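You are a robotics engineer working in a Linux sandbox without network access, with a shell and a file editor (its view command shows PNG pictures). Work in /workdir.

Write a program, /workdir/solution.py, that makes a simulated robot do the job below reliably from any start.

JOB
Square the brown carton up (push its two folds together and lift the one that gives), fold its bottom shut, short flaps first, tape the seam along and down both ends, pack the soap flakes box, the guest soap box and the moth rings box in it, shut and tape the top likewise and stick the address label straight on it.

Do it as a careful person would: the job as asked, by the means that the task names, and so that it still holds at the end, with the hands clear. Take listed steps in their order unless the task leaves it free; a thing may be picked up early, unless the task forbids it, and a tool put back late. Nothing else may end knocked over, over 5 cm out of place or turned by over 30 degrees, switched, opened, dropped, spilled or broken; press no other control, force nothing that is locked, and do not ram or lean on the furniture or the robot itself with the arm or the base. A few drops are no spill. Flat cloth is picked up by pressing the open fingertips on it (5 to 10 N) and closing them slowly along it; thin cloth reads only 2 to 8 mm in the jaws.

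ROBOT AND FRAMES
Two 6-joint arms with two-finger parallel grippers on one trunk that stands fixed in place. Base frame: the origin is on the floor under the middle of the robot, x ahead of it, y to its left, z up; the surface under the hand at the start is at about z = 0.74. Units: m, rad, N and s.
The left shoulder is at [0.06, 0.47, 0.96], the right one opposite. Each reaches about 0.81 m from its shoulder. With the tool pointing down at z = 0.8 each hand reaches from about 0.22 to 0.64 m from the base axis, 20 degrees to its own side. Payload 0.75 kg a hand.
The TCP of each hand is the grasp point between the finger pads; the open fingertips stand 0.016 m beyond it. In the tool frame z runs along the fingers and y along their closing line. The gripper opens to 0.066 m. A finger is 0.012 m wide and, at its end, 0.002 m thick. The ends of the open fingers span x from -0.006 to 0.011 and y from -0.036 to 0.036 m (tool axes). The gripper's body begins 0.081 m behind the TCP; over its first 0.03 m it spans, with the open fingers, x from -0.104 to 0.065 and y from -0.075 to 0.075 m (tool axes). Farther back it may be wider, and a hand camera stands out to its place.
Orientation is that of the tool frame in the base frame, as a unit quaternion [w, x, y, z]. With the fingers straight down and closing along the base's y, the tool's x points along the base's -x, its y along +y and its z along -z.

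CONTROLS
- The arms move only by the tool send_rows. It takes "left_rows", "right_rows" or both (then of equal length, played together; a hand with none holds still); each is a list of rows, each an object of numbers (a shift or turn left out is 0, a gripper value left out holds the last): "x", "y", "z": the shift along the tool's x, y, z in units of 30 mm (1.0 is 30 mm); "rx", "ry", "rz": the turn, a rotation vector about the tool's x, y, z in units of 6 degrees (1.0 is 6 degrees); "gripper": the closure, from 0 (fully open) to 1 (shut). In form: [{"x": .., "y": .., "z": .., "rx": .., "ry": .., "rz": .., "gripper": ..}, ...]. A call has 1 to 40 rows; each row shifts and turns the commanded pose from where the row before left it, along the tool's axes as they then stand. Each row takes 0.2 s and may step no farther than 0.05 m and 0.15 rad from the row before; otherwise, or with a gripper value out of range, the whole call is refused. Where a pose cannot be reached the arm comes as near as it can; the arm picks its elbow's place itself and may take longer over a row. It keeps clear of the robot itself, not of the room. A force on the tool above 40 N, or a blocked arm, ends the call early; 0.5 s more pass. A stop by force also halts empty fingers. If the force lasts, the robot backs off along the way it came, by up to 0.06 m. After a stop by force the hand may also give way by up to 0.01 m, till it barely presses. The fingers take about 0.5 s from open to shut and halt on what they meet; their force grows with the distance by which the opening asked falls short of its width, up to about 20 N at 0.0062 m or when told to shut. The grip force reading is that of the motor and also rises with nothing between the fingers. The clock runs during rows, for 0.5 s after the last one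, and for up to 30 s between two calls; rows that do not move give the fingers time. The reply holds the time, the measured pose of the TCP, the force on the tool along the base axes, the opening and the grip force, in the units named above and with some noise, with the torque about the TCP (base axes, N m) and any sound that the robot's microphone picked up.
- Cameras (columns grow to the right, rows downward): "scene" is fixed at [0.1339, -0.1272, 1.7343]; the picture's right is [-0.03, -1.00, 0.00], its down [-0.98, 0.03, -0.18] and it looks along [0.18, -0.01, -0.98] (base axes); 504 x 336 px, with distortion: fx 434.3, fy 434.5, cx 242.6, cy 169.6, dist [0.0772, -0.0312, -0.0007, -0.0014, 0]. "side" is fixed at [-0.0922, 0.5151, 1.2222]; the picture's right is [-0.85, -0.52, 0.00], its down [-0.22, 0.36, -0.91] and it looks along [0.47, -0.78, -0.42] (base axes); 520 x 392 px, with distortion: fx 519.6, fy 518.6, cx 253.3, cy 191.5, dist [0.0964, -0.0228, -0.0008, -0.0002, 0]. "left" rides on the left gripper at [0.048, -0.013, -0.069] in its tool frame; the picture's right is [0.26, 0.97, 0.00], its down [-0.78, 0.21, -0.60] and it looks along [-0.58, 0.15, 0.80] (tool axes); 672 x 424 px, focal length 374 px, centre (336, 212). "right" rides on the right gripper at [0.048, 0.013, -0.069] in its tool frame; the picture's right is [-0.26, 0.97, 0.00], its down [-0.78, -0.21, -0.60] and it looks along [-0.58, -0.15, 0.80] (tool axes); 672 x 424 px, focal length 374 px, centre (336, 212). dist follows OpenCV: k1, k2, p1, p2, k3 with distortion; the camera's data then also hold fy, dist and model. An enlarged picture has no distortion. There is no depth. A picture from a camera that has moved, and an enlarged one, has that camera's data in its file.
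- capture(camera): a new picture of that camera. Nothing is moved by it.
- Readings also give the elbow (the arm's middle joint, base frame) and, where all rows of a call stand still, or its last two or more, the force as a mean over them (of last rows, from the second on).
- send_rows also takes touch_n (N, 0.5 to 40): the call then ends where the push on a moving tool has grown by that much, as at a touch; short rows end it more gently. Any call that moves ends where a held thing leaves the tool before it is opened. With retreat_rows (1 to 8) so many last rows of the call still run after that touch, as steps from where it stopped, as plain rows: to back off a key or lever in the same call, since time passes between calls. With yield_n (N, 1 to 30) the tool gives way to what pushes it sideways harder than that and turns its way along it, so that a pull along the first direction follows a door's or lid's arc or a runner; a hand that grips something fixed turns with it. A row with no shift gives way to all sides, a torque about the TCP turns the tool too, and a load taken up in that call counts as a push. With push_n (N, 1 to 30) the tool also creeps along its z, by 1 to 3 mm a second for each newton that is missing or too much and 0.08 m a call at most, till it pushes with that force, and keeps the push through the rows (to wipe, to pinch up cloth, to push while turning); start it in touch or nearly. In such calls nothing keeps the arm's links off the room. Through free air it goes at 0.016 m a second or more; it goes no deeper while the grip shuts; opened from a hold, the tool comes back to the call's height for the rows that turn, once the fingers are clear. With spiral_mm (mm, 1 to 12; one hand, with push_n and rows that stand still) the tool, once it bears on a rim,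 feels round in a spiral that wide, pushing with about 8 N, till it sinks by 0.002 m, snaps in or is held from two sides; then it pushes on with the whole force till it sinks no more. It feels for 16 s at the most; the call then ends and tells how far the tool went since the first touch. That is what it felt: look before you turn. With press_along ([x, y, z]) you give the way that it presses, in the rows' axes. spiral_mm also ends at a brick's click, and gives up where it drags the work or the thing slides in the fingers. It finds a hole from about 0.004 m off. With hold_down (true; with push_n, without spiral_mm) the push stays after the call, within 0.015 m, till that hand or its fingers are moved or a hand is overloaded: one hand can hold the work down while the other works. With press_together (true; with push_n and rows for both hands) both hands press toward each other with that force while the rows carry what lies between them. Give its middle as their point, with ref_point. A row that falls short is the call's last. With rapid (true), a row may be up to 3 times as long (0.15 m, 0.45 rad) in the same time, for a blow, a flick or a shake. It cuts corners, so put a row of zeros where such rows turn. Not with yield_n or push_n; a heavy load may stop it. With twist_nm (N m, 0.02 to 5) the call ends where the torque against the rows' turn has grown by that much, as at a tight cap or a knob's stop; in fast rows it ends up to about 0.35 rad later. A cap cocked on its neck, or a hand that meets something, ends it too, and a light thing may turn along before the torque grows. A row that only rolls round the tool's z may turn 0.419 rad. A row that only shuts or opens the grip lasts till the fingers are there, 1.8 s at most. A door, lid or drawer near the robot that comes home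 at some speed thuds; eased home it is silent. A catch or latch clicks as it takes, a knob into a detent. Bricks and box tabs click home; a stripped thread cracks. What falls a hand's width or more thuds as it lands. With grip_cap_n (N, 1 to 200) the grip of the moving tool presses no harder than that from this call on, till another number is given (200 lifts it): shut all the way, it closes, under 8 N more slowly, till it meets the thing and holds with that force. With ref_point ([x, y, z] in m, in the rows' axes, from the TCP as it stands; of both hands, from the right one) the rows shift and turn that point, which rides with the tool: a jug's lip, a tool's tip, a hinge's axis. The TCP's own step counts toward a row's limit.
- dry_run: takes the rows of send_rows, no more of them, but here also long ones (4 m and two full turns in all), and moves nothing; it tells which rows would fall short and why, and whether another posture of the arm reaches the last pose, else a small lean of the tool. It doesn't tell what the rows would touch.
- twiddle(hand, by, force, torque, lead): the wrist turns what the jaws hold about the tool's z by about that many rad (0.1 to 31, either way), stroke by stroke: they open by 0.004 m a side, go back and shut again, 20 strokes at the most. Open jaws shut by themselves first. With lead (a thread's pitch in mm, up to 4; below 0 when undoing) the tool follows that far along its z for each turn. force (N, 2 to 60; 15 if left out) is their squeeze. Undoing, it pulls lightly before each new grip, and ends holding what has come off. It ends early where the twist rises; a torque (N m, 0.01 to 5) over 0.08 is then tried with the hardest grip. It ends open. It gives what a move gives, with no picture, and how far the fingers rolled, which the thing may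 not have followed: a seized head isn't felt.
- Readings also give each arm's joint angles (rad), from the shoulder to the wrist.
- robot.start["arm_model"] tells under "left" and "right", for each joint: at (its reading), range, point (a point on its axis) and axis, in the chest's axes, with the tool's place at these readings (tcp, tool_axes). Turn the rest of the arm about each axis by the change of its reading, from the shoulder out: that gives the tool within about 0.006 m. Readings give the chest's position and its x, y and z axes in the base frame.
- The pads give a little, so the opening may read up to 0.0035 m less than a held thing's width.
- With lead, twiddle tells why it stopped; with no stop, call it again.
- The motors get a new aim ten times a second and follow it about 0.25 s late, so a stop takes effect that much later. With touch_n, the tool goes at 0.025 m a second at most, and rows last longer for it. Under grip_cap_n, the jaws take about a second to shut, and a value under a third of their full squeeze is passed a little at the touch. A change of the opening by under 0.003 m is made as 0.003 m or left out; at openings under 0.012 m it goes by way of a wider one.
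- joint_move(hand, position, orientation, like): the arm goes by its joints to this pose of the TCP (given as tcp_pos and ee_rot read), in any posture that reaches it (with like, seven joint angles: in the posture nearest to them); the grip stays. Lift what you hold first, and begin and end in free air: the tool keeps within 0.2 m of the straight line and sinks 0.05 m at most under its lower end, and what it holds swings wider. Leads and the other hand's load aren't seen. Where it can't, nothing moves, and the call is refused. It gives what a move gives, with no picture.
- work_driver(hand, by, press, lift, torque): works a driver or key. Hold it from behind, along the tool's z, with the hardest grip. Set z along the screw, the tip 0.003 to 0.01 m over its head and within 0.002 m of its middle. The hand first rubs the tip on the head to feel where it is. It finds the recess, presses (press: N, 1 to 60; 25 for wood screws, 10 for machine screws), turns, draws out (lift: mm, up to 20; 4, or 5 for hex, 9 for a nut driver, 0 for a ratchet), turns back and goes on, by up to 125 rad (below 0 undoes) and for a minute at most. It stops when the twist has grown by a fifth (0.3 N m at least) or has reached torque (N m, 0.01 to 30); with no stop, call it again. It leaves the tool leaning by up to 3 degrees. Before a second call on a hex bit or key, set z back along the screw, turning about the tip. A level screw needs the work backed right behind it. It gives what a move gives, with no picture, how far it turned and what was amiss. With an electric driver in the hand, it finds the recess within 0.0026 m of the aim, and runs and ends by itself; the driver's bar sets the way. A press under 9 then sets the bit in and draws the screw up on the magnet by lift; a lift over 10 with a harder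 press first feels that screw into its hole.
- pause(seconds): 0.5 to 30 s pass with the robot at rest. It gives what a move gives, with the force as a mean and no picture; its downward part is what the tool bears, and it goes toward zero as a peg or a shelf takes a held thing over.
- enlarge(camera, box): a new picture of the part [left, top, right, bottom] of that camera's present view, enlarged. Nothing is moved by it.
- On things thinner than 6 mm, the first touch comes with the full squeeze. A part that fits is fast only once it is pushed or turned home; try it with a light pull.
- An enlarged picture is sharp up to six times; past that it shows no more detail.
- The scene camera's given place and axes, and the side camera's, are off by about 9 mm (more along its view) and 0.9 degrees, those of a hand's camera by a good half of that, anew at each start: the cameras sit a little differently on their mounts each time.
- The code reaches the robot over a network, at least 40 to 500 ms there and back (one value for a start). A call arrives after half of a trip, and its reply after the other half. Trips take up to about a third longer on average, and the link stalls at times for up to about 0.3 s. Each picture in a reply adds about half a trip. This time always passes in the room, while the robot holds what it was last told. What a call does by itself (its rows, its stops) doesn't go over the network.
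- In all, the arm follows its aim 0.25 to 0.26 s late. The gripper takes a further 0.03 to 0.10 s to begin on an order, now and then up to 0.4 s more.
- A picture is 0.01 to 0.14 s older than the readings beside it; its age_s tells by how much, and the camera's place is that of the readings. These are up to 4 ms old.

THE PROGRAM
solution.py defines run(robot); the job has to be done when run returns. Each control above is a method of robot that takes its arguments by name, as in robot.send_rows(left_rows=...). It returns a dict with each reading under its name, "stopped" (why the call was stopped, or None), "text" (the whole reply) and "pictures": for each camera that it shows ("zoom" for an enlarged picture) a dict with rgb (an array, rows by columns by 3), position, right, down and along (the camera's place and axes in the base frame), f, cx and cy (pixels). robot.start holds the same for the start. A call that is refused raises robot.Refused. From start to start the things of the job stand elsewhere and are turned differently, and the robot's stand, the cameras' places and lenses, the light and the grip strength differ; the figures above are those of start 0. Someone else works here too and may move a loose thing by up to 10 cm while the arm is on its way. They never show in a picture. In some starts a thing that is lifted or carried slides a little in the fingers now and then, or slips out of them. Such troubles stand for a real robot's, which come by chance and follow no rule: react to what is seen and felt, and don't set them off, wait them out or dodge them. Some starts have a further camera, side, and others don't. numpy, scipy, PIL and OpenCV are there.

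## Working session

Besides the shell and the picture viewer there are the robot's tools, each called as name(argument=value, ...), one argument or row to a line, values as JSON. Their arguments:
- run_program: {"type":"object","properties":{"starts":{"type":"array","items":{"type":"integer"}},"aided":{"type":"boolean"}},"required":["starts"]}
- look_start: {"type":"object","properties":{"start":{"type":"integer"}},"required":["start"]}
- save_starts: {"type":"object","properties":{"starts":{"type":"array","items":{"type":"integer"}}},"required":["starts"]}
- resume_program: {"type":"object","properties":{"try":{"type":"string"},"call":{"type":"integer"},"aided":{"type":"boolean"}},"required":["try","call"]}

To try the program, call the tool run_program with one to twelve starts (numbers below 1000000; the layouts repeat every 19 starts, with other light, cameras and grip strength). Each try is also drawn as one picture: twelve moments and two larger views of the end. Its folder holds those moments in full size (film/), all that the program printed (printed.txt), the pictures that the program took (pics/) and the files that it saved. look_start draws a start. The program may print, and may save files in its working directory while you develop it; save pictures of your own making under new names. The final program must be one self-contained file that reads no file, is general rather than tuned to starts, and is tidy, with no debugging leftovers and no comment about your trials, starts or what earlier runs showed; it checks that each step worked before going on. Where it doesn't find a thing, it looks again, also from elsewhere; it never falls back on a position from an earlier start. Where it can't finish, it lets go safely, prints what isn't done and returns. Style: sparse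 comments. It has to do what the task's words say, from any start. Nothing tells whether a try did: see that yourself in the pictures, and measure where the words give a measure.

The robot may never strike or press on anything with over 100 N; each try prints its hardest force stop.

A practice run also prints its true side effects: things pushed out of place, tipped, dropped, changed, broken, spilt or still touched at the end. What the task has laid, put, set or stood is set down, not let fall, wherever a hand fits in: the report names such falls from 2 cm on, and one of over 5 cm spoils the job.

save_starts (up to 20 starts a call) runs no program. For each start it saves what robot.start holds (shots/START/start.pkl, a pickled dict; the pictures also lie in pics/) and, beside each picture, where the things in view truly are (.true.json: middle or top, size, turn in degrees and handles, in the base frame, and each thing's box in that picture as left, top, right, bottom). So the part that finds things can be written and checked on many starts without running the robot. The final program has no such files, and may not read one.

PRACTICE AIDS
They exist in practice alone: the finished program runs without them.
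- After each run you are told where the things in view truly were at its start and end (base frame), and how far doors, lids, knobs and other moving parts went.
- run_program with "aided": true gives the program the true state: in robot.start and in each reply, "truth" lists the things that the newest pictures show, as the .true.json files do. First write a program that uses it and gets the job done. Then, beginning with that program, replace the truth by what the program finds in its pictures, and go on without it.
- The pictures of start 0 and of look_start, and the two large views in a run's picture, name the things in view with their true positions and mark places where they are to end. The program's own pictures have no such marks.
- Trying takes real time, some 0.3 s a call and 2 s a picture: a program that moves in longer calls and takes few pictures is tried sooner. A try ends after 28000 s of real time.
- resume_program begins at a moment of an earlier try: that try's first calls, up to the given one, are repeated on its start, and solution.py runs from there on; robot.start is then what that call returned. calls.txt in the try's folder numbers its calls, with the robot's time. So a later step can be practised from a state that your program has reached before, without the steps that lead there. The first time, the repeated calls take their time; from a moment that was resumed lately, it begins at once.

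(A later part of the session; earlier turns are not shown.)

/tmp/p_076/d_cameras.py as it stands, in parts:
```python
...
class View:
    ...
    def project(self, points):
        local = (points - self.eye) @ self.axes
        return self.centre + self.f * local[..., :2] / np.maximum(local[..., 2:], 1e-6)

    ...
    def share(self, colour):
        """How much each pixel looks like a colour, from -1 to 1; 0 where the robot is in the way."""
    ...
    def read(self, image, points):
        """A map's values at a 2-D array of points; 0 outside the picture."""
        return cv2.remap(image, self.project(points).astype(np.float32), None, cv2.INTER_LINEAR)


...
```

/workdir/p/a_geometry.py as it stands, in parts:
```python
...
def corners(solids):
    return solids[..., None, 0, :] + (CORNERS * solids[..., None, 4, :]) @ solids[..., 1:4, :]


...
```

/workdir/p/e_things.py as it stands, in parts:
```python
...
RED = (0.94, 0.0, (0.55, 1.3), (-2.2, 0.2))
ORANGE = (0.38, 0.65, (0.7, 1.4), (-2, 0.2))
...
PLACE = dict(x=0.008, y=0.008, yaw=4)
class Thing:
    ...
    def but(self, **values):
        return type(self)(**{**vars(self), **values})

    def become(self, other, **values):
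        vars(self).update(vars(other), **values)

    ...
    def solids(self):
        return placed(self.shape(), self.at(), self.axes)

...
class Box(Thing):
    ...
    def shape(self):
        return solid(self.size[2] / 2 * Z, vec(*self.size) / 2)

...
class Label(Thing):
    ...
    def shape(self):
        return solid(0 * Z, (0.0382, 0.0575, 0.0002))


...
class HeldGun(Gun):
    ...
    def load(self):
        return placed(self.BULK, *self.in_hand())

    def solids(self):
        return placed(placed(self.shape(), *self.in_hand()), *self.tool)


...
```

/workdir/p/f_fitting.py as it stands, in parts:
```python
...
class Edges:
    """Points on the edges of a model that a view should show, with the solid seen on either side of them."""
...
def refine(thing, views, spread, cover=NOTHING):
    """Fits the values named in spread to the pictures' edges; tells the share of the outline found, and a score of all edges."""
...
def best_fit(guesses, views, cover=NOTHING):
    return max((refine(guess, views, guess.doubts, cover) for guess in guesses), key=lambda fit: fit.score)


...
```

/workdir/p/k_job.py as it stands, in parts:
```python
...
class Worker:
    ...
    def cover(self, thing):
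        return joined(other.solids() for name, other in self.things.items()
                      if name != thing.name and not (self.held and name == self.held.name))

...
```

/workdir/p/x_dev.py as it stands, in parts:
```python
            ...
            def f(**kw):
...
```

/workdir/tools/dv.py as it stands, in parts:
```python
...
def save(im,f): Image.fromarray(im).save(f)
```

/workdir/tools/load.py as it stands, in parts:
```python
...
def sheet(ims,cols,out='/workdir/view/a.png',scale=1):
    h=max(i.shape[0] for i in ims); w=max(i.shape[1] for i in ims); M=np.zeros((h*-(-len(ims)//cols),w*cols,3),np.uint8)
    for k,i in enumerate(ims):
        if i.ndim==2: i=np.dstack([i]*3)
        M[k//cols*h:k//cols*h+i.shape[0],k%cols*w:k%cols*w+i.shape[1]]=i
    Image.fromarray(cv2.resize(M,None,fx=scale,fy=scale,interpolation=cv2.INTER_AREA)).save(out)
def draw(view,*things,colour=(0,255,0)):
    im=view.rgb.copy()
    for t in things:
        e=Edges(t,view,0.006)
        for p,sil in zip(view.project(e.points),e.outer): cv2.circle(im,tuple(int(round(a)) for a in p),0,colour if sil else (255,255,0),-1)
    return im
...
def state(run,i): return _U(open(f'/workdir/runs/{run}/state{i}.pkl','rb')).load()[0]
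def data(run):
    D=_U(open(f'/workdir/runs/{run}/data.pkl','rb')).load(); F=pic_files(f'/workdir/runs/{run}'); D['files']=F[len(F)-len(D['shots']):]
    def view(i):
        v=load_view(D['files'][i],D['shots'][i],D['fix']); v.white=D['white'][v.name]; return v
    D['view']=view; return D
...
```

```bash
cd /workdir && for r in 096 099; do grep -v '^[0-9]*    \(recover\|to watch\)' runs/${r}_start78/log.txt | sed -n '/DROPPED/,/Try 2/p' | grep -v 'READY watch' | cut -c1-200; done; grep 'SEEK\|LOOK.*tape\|READY tow\|tow_gun\.' runs/097_start78/log.txt | cut -c1-170; python - <<'EOF'
from PIL import Image
import glob
M=Image.new('RGB',(1500,900))
for i,r in enumerate(('096','097','099')):
    F=sorted(glob.glob(f'/workdir/runs/{r}_start78/pics/*.png'),key=lambda f:int(f.split('/')[-1].split('_')[0]))
    M.paste(Image.open([f for f in F if 'scene' in f][-1]).resize((500,333)),(500*i,0)); M.paste(Image.open([f for f in F if 'right' in f][-1]).resize((500,315)),(500*i,335))
M.crop((0,0,1500,650)).save('/workdir/view/a.png')
EOF
```

```text
344 NOTE to hold_end DROPPED at [0.3529, -0.4781, 1.2044] []
344 READY hold_end left {'sign': 1} 15
344 NOTE to hold_end Try 1 of 6: the right hand was stopped on its way.
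373 LOOK#5 carton 335,-152,-91.0 w88 n52 r87 f42 l87 -> 334,-152,-91.0 w88 n52 r86 f41 l87 share 0.94 s | T [0.26, -0.149, 0.864] -91.0 t90 w89/89 F52 R87 B42 L88
379 LOOK#6 carton 334,-152,-91.0 w88 n52 r86 f41 l87 -> 335,-153,-91.0 w88 n52 r84 f41 l81 share 0.91 slr | T [0.26, -0.149, 0.864] -91.0 t90 w89/89 F52 R87 B42 L88
379 RECOVERED cart 335,-152,-91.0 w88 n52 r87 f41 l87 T [0.26, -0.149, 0.864] -91.0 t90 w89/89 F52 R87 B42 L88; labe 535,150,-89.6 T -; tape 235,-357,-54.5 T [0.3, -0.418, 0.769] -55.0 t0; soap 454,29
380    to tow_gun send_ R[6, 2, 0] w65.9
380 READY tow_gun right {'lean': 10, 'sign': -1} 15
383 LOOK#7 tape gun 235,-357,-54.5 -> 235,-358,-54.5 share 0.83 sr | T [0.3, -0.418, 0.769] -55.0 t0
384    tow_gun.near send_ R[2, 0, 4] w65.9
385    tow_gun.press send_ R[-2, -1, 8] w65.7
385 STOP send_rows stopped in row 10 (right hand): the force on the tool passed its limit at 41 N (the readings are from after the stop); the commanded pose is now the measured one []
385 NOTE tow_gun.press Try 2 of 6: a hand was stopped.
356 NOTE tape_right.near DROPPED at [0.324, -0.3637, 1.218] []
356 NOTE tape_right.near Try 1 of 6: a hand was stopped.
383 SEEK tape gun 202,-380,-83.6  | T [0.231, -0.464, 0.769] -83.0 t0
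402 LOOK#7 carton 337,-111,-91.9 w88 n93 r88 f80 l90 -> 337,-111,-91.9 w88 n95 r88 f82 l90 share 0.88 s | T [0.262, -0.107, 0.864] -92.0 t90 w89/? F52 R88 B50 L88
408 LOOK#8 carton 337,-111,-91.9 w88 n95 r88 f82 l90 -> 337,-111,-92.0 w89 n95 r88 f86 l87 share 0.82 slr | T [0.262, -0.107, 0.864] -92.0 t90 w89/89 F52 R88 B50 L88
408 RECOVERED cart 337,-111,-91.9 w88 n52 r87 f50 l88 T [0.262, -0.107, 0.864] -92.0 t90 w89/89 F52 R88 B50 L88; labe 535,150,-89.6 T -; tape 202,-380,-83.6 T -; soap 454,298,-135.2 T [0.46, 0.296, 0.
409    to tow_gun send_ R[7, 0, 1] w65.9
409 READY tow_gun right {'lean': 10, 'sign': -1} 14
412 LOOK#9 tape gun 202,-380,-83.6 -> 204,-380,-83.7 share 0.85 sr | T [0.231, -0.464, 0.769] -83.0 t0
413    tow_gun.near send_ R[1, 0, 6] w65.9
414    tow_gun.press send_ R[-2, 0, 10] w65.7
414 STOP send_rows stopped in row 8 (right hand): the force on the tool passed its limit at 49 N (the readings are from after the stop); the commanded pose is now the measured one []
414 NOTE tow_gun.press Try 2 of 6: a hand was stopped.
326 LOOK#2 tape gun 355,-481,-12.4 -> 354,-481,-12.2 share 0.76 slr | T [0.443, -0.484, 0.769] -13.0 t0
331 LOOK#3 tape gun 354,-481,-12.2 -> 354,-481,-12.3 share 0.70 slr | T [0.443, -0.484, 0.769] -13.0 t0
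408 SEEK tape gun 335,-240,-46.7  | T [0.371, -0.328, 0.767] -22.0 t176
436 READY tow_gun right {'lean': 55, 'sign': -1} 13
442 LOOK#7 tape gun 335,-240,-46.7 -> 345,-241,-48.4 share 0.36 slsl | T [0.371, -0.328, 0.767] -22.0 t176
512 SEEK tape gun 335,-240,-46.7  | T [0.371, -0.328, 0.767] -22.0 t176
580 SEEK tape gun 335,-240,-46.7  | T [0.371, -0.328, 0.767] -22.0 t176
615 READY tow_gun right {'lean': 55, 'sign': -1} 13
621 LOOK#10 tape gun 298,-281,-22.1 -> 299,-280,-21.5 share 0.58 slsl | T [0.371, -0.328, 0.767] -22.0 t176
622    tow_gun.near send_ R[-4, -2, 6] w65.9
623    tow_gun.press send_ R[-3, 0, 26] w65.9
624    tow_gun.go send_ R[-4, 4, 4] w65.9
625    tow_gun.away send_ R[0, 0, -5] w65.9
685 SEEK tape gun 355,-494,-12.3  | T [0.388, -0.346, 0.767] -27.0 t176
750 SEEK tape gun 355,-494,-12.3  | T [0.388, -0.346, 0.767] -27.0 t176
```

View /workdir/view/a.png

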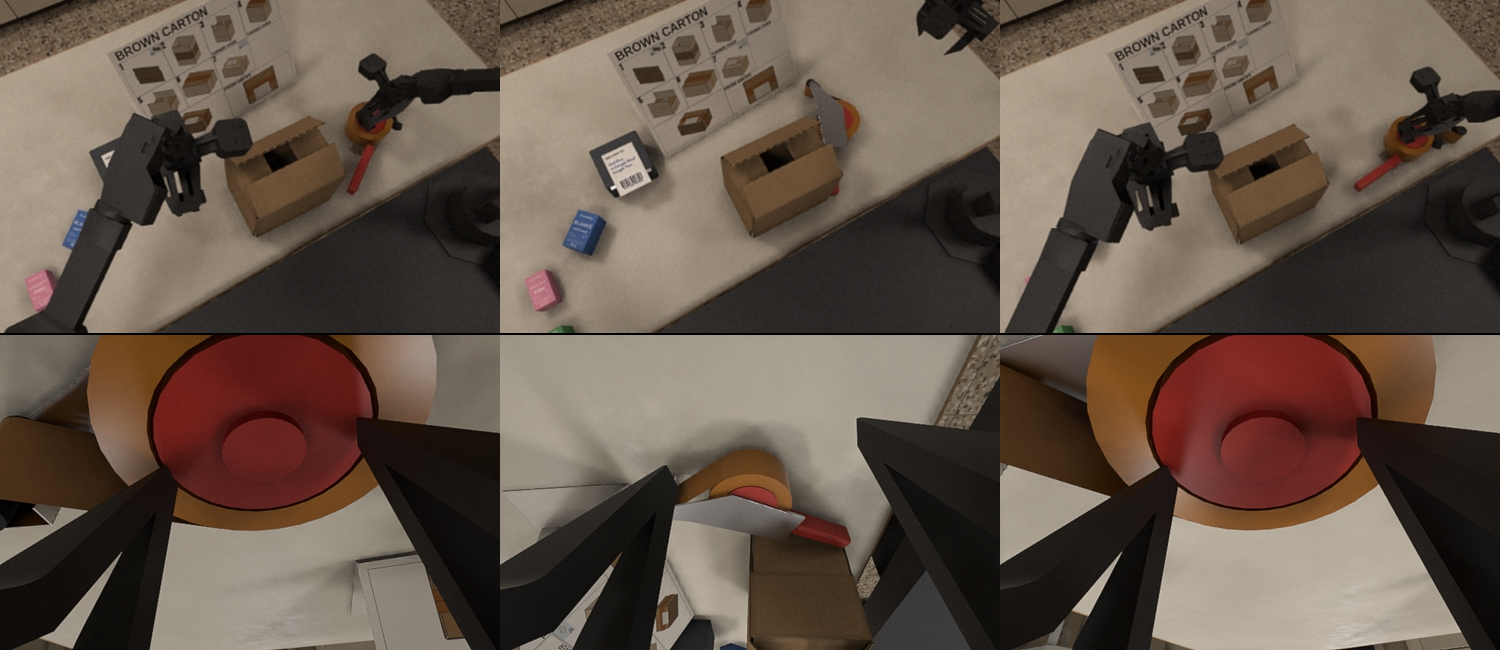

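```bash
cd /workdir && cat > /tmp/v4.py <<'EOF'
exec(open('/workdir/tools/load.py').read())
run='097_start78'; D=data(run); j=state(run,5); c=j.carton; c.become(c,x=.338,y=-.145,yaw=-91); g=j.gun; cover=j.cover(g)
print([(i,n,name[0]) for i,(n,name,*_) in enumerate(D['shots']) if 625<n<=685])
idx=[i for i,(n,name,*_) in enumerate(D['shots']) if 625<n<=685]
V=[D['view'](i) for i in idx]
t=best_fit([g.but(x=.315,y=-.297,yaw=-27,flipped=True)],[v for v in V if v.name!='scene'],cover); print(t.thing.x,t.thing.y,t.thing.yaw,t.share)
ims=[]
for i,v in zip(idx,V):
    f=refine(t.thing,[v],PLACE,cover); e=Edges(t.thing,v,cover=cover)
    print(i,v.name,len(e.points),round(f.share,2),end=' | ')
    if len(e.points)>25:
        P=v.project(corners(t.thing.solids()).reshape(-1,3)); x0,y0=np.maximum(P.min(0)-25,0).astype(int); x1,y1=(P.max(0)+25).astype(int)
        for im in (draw(v,t.thing),np.dstack([v.share(RED)*127+127,v.share(ORANGE)*127+127,0*v.share(RED)]).astype(np.uint8)):
            im=im[y0:y1,x0:x1]; k=min(370/im.shape[1],250/im.shape[0]); ims.append(cv2.resize(im,None,fx=k,fy=k))
sheet(ims[:16],4)
EOF
OMP_NUM_THREADS=1 python /tmp/v4.py | cut -c1-900; sed -n 1,22p p/e_things.py
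```

```text
[(142, 627, 's'), (143, 632, 's'), (144, 633, 'r'), (145, 637, 's'), (146, 638, 's'), (147, 639, 's'), (148, 640, 's'), (149, 643, 's'), (150, 644, 'r'), (151, 647, 'l'), (152, 648, 'r'), (153, 651, 'l'), (154, 652, 'r'), (155, 656, 's'), (156, 657, 's'), (157, 658, 's'), (158, 659, 's'), (159, 662, 's'), (160, 663, 'r'), (161, 667, 'l'), (162, 668, 'r'), (163, 673, 'l'), (164, 674, 'r'), (165, 678, 's'), (166, 679, 's'), (167, 680, 's'), (168, 681, 's'), (169, 684, 's'), (170, 685, 'r')]
0.3113161971473987 -0.29167181972693573 -23.268298858296614 0.4633333333333333
142 scene 63 0.62 | 143 scene 63 0.61 | 144 right 100 0.54 | 145 scene 0 0.0 | 146 scene 0 0.0 | 147 scene 48 0.55 | 148 scene 15 0.5 | 149 scene 63 0.62 | 150 right 101 0.49 | 151 left 0 0.0 | 152 right 101 0.52 | 153 left 0 0.0 | 154 right 102 0.5 | 155 scene 0 0.0 | 156 scene 0 0.0 | 157 scene 48 0.52 | 158 scene 15 0.58 | 159 scene 63 0.62 | 160 right 101 0.51 | 161 left 48 0.41 | 162 right 0 0.0 | 163 left 49 0.34 | 164 right 69 0.17 | 165 scene 0 0.0 | 166 scene 0 0.0 | 167 scene 48 0.54 | 168 scene 15 0.58 | 169 scene 63 0.66 | 170 right 101 0.52 | 
# ---------------------------------------------------------------- models of the things

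# A colour is a hue relative to the table's, the range of its strength, and the range of its brightness.
CARD = (0.19, 0.24, (0.75, 2.5), (-2.2, 0.4))
RED = (0.94, 0.0, (0.55, 1.3), (-2.2, 0.2))
ORANGE = (0.38, 0.65, (0.7, 1.4), (-2, 0.2))
WHITE = (-0.02, -0.06, (0, 1.5), (0.16, 1))
DARK = (-0.08, -0.12, (0, 2), (-3, -0.8))
BOXES = {'soap flakes box': ((0.05, 0.085, 0.06), (-0.37, -0.52, (0.6, 1.7), (-2, 0.3))),
         'guest soap box': ((0.045, 0.075, 0.04), (0.36, -0.22, (0.6, 1.7), (-2, 0.4))),
         'moth rings box': ((0.048, 0.048, 0.062), (-0.45, 0.29, (0.55, 1.7), (-2, 0.3)))}
LENGTH, WIDTH, HEIGHT, FLAP, BOARD = 0.21, 0.15, 0.096, 0.0755, 0.003
SIDES = {'near': -Y, 'right': X, 'far': Y, 'left': -X}
PLACE = dict(x=0.008, y=0.008, yaw=4)


class Thing:
    """A model that can be fitted to pictures: a shape(), a colour for each of its solids, a place and a turn.

    z is the level of what it stands on, height that of its origin above it; doubts are the values that a look may change.
    """
    x = y = yaw = height = 0.0
```

View /workdir/view/a.png

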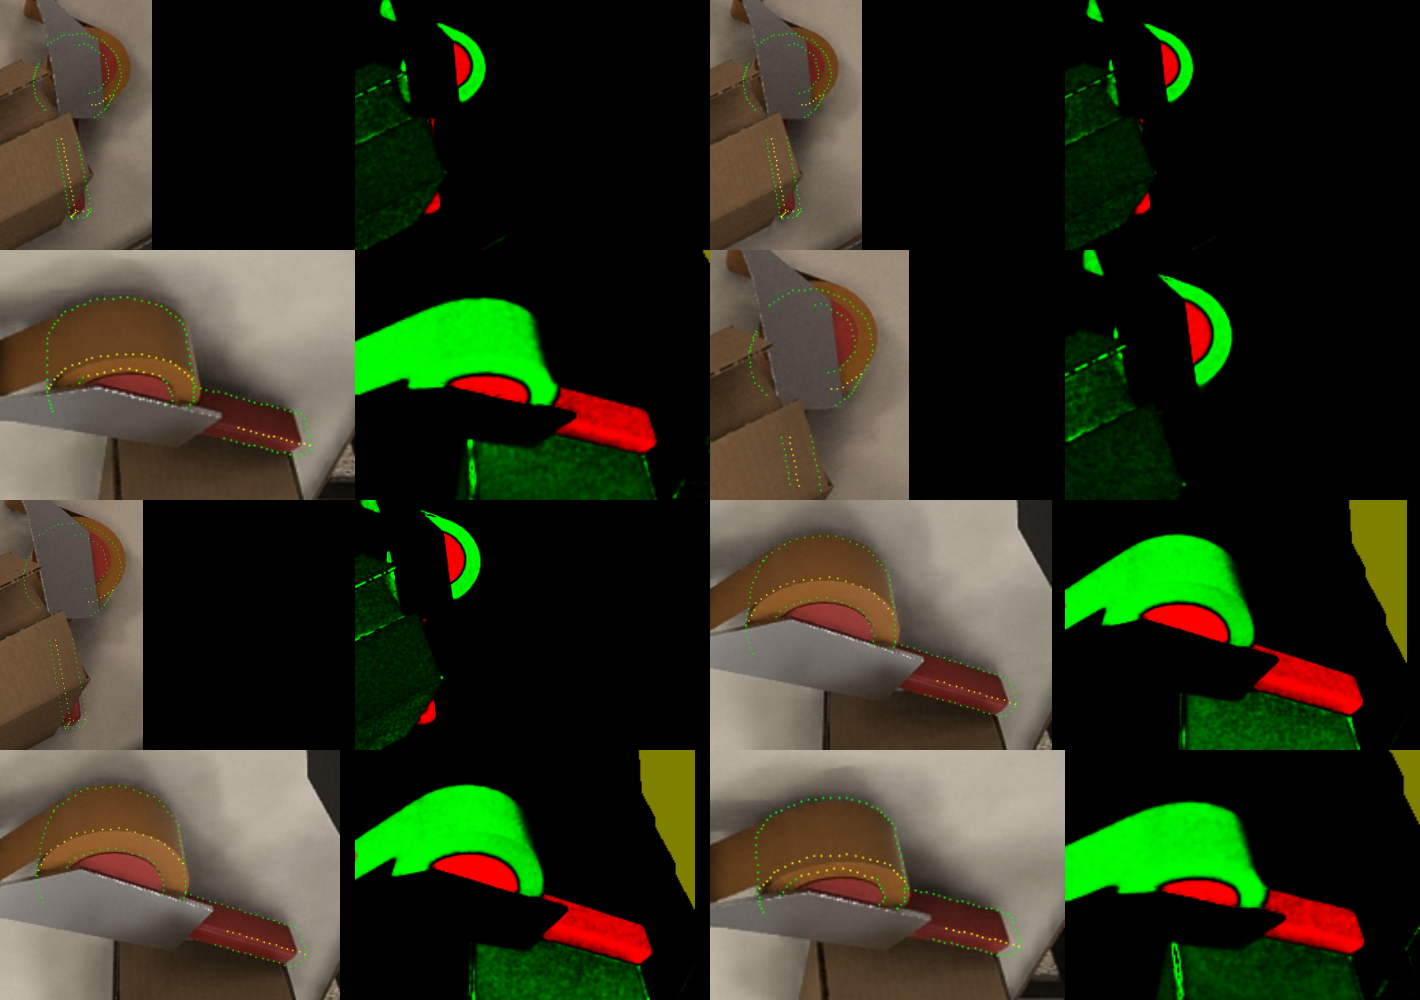

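```bash
cd /workdir && ls p tools && wc -l p/*.py
```

```text
p:
a_geometry.py
b_kinematics.py
c_arms.py
d_cameras.py
e_things.py
f_fitting.py
g_strokes.py
h_planning.py
i_survey.py
k_job.py
l_steps.py
m_run.py
x_dev.py

tools:
b.sh
ba.py
build.py
dry.py
dryrun.py
dv.py
exp.py
fake.py
fric.py
kfit.py
kp.py
last.sh
lay.py
lg.sh
load.py
mk.py
mk.sh
mont.py
pr.sh
show.sh
smoke.py
sub.py
t1.py
t_cal.py
   182 p/a_geometry.py
   107 p/b_kinematics.py
   280 p/c_arms.py
   233 p/d_cameras.py
   219 p/e_things.py
   178 p/f_fitting.py
   446 p/g_strokes.py
   188 p/h_planning.py
    97 p/i_survey.py
   191 p/k_job.py
   525 p/l_steps.py
    10 p/m_run.py
   106 p/x_dev.py
  2762 total
```

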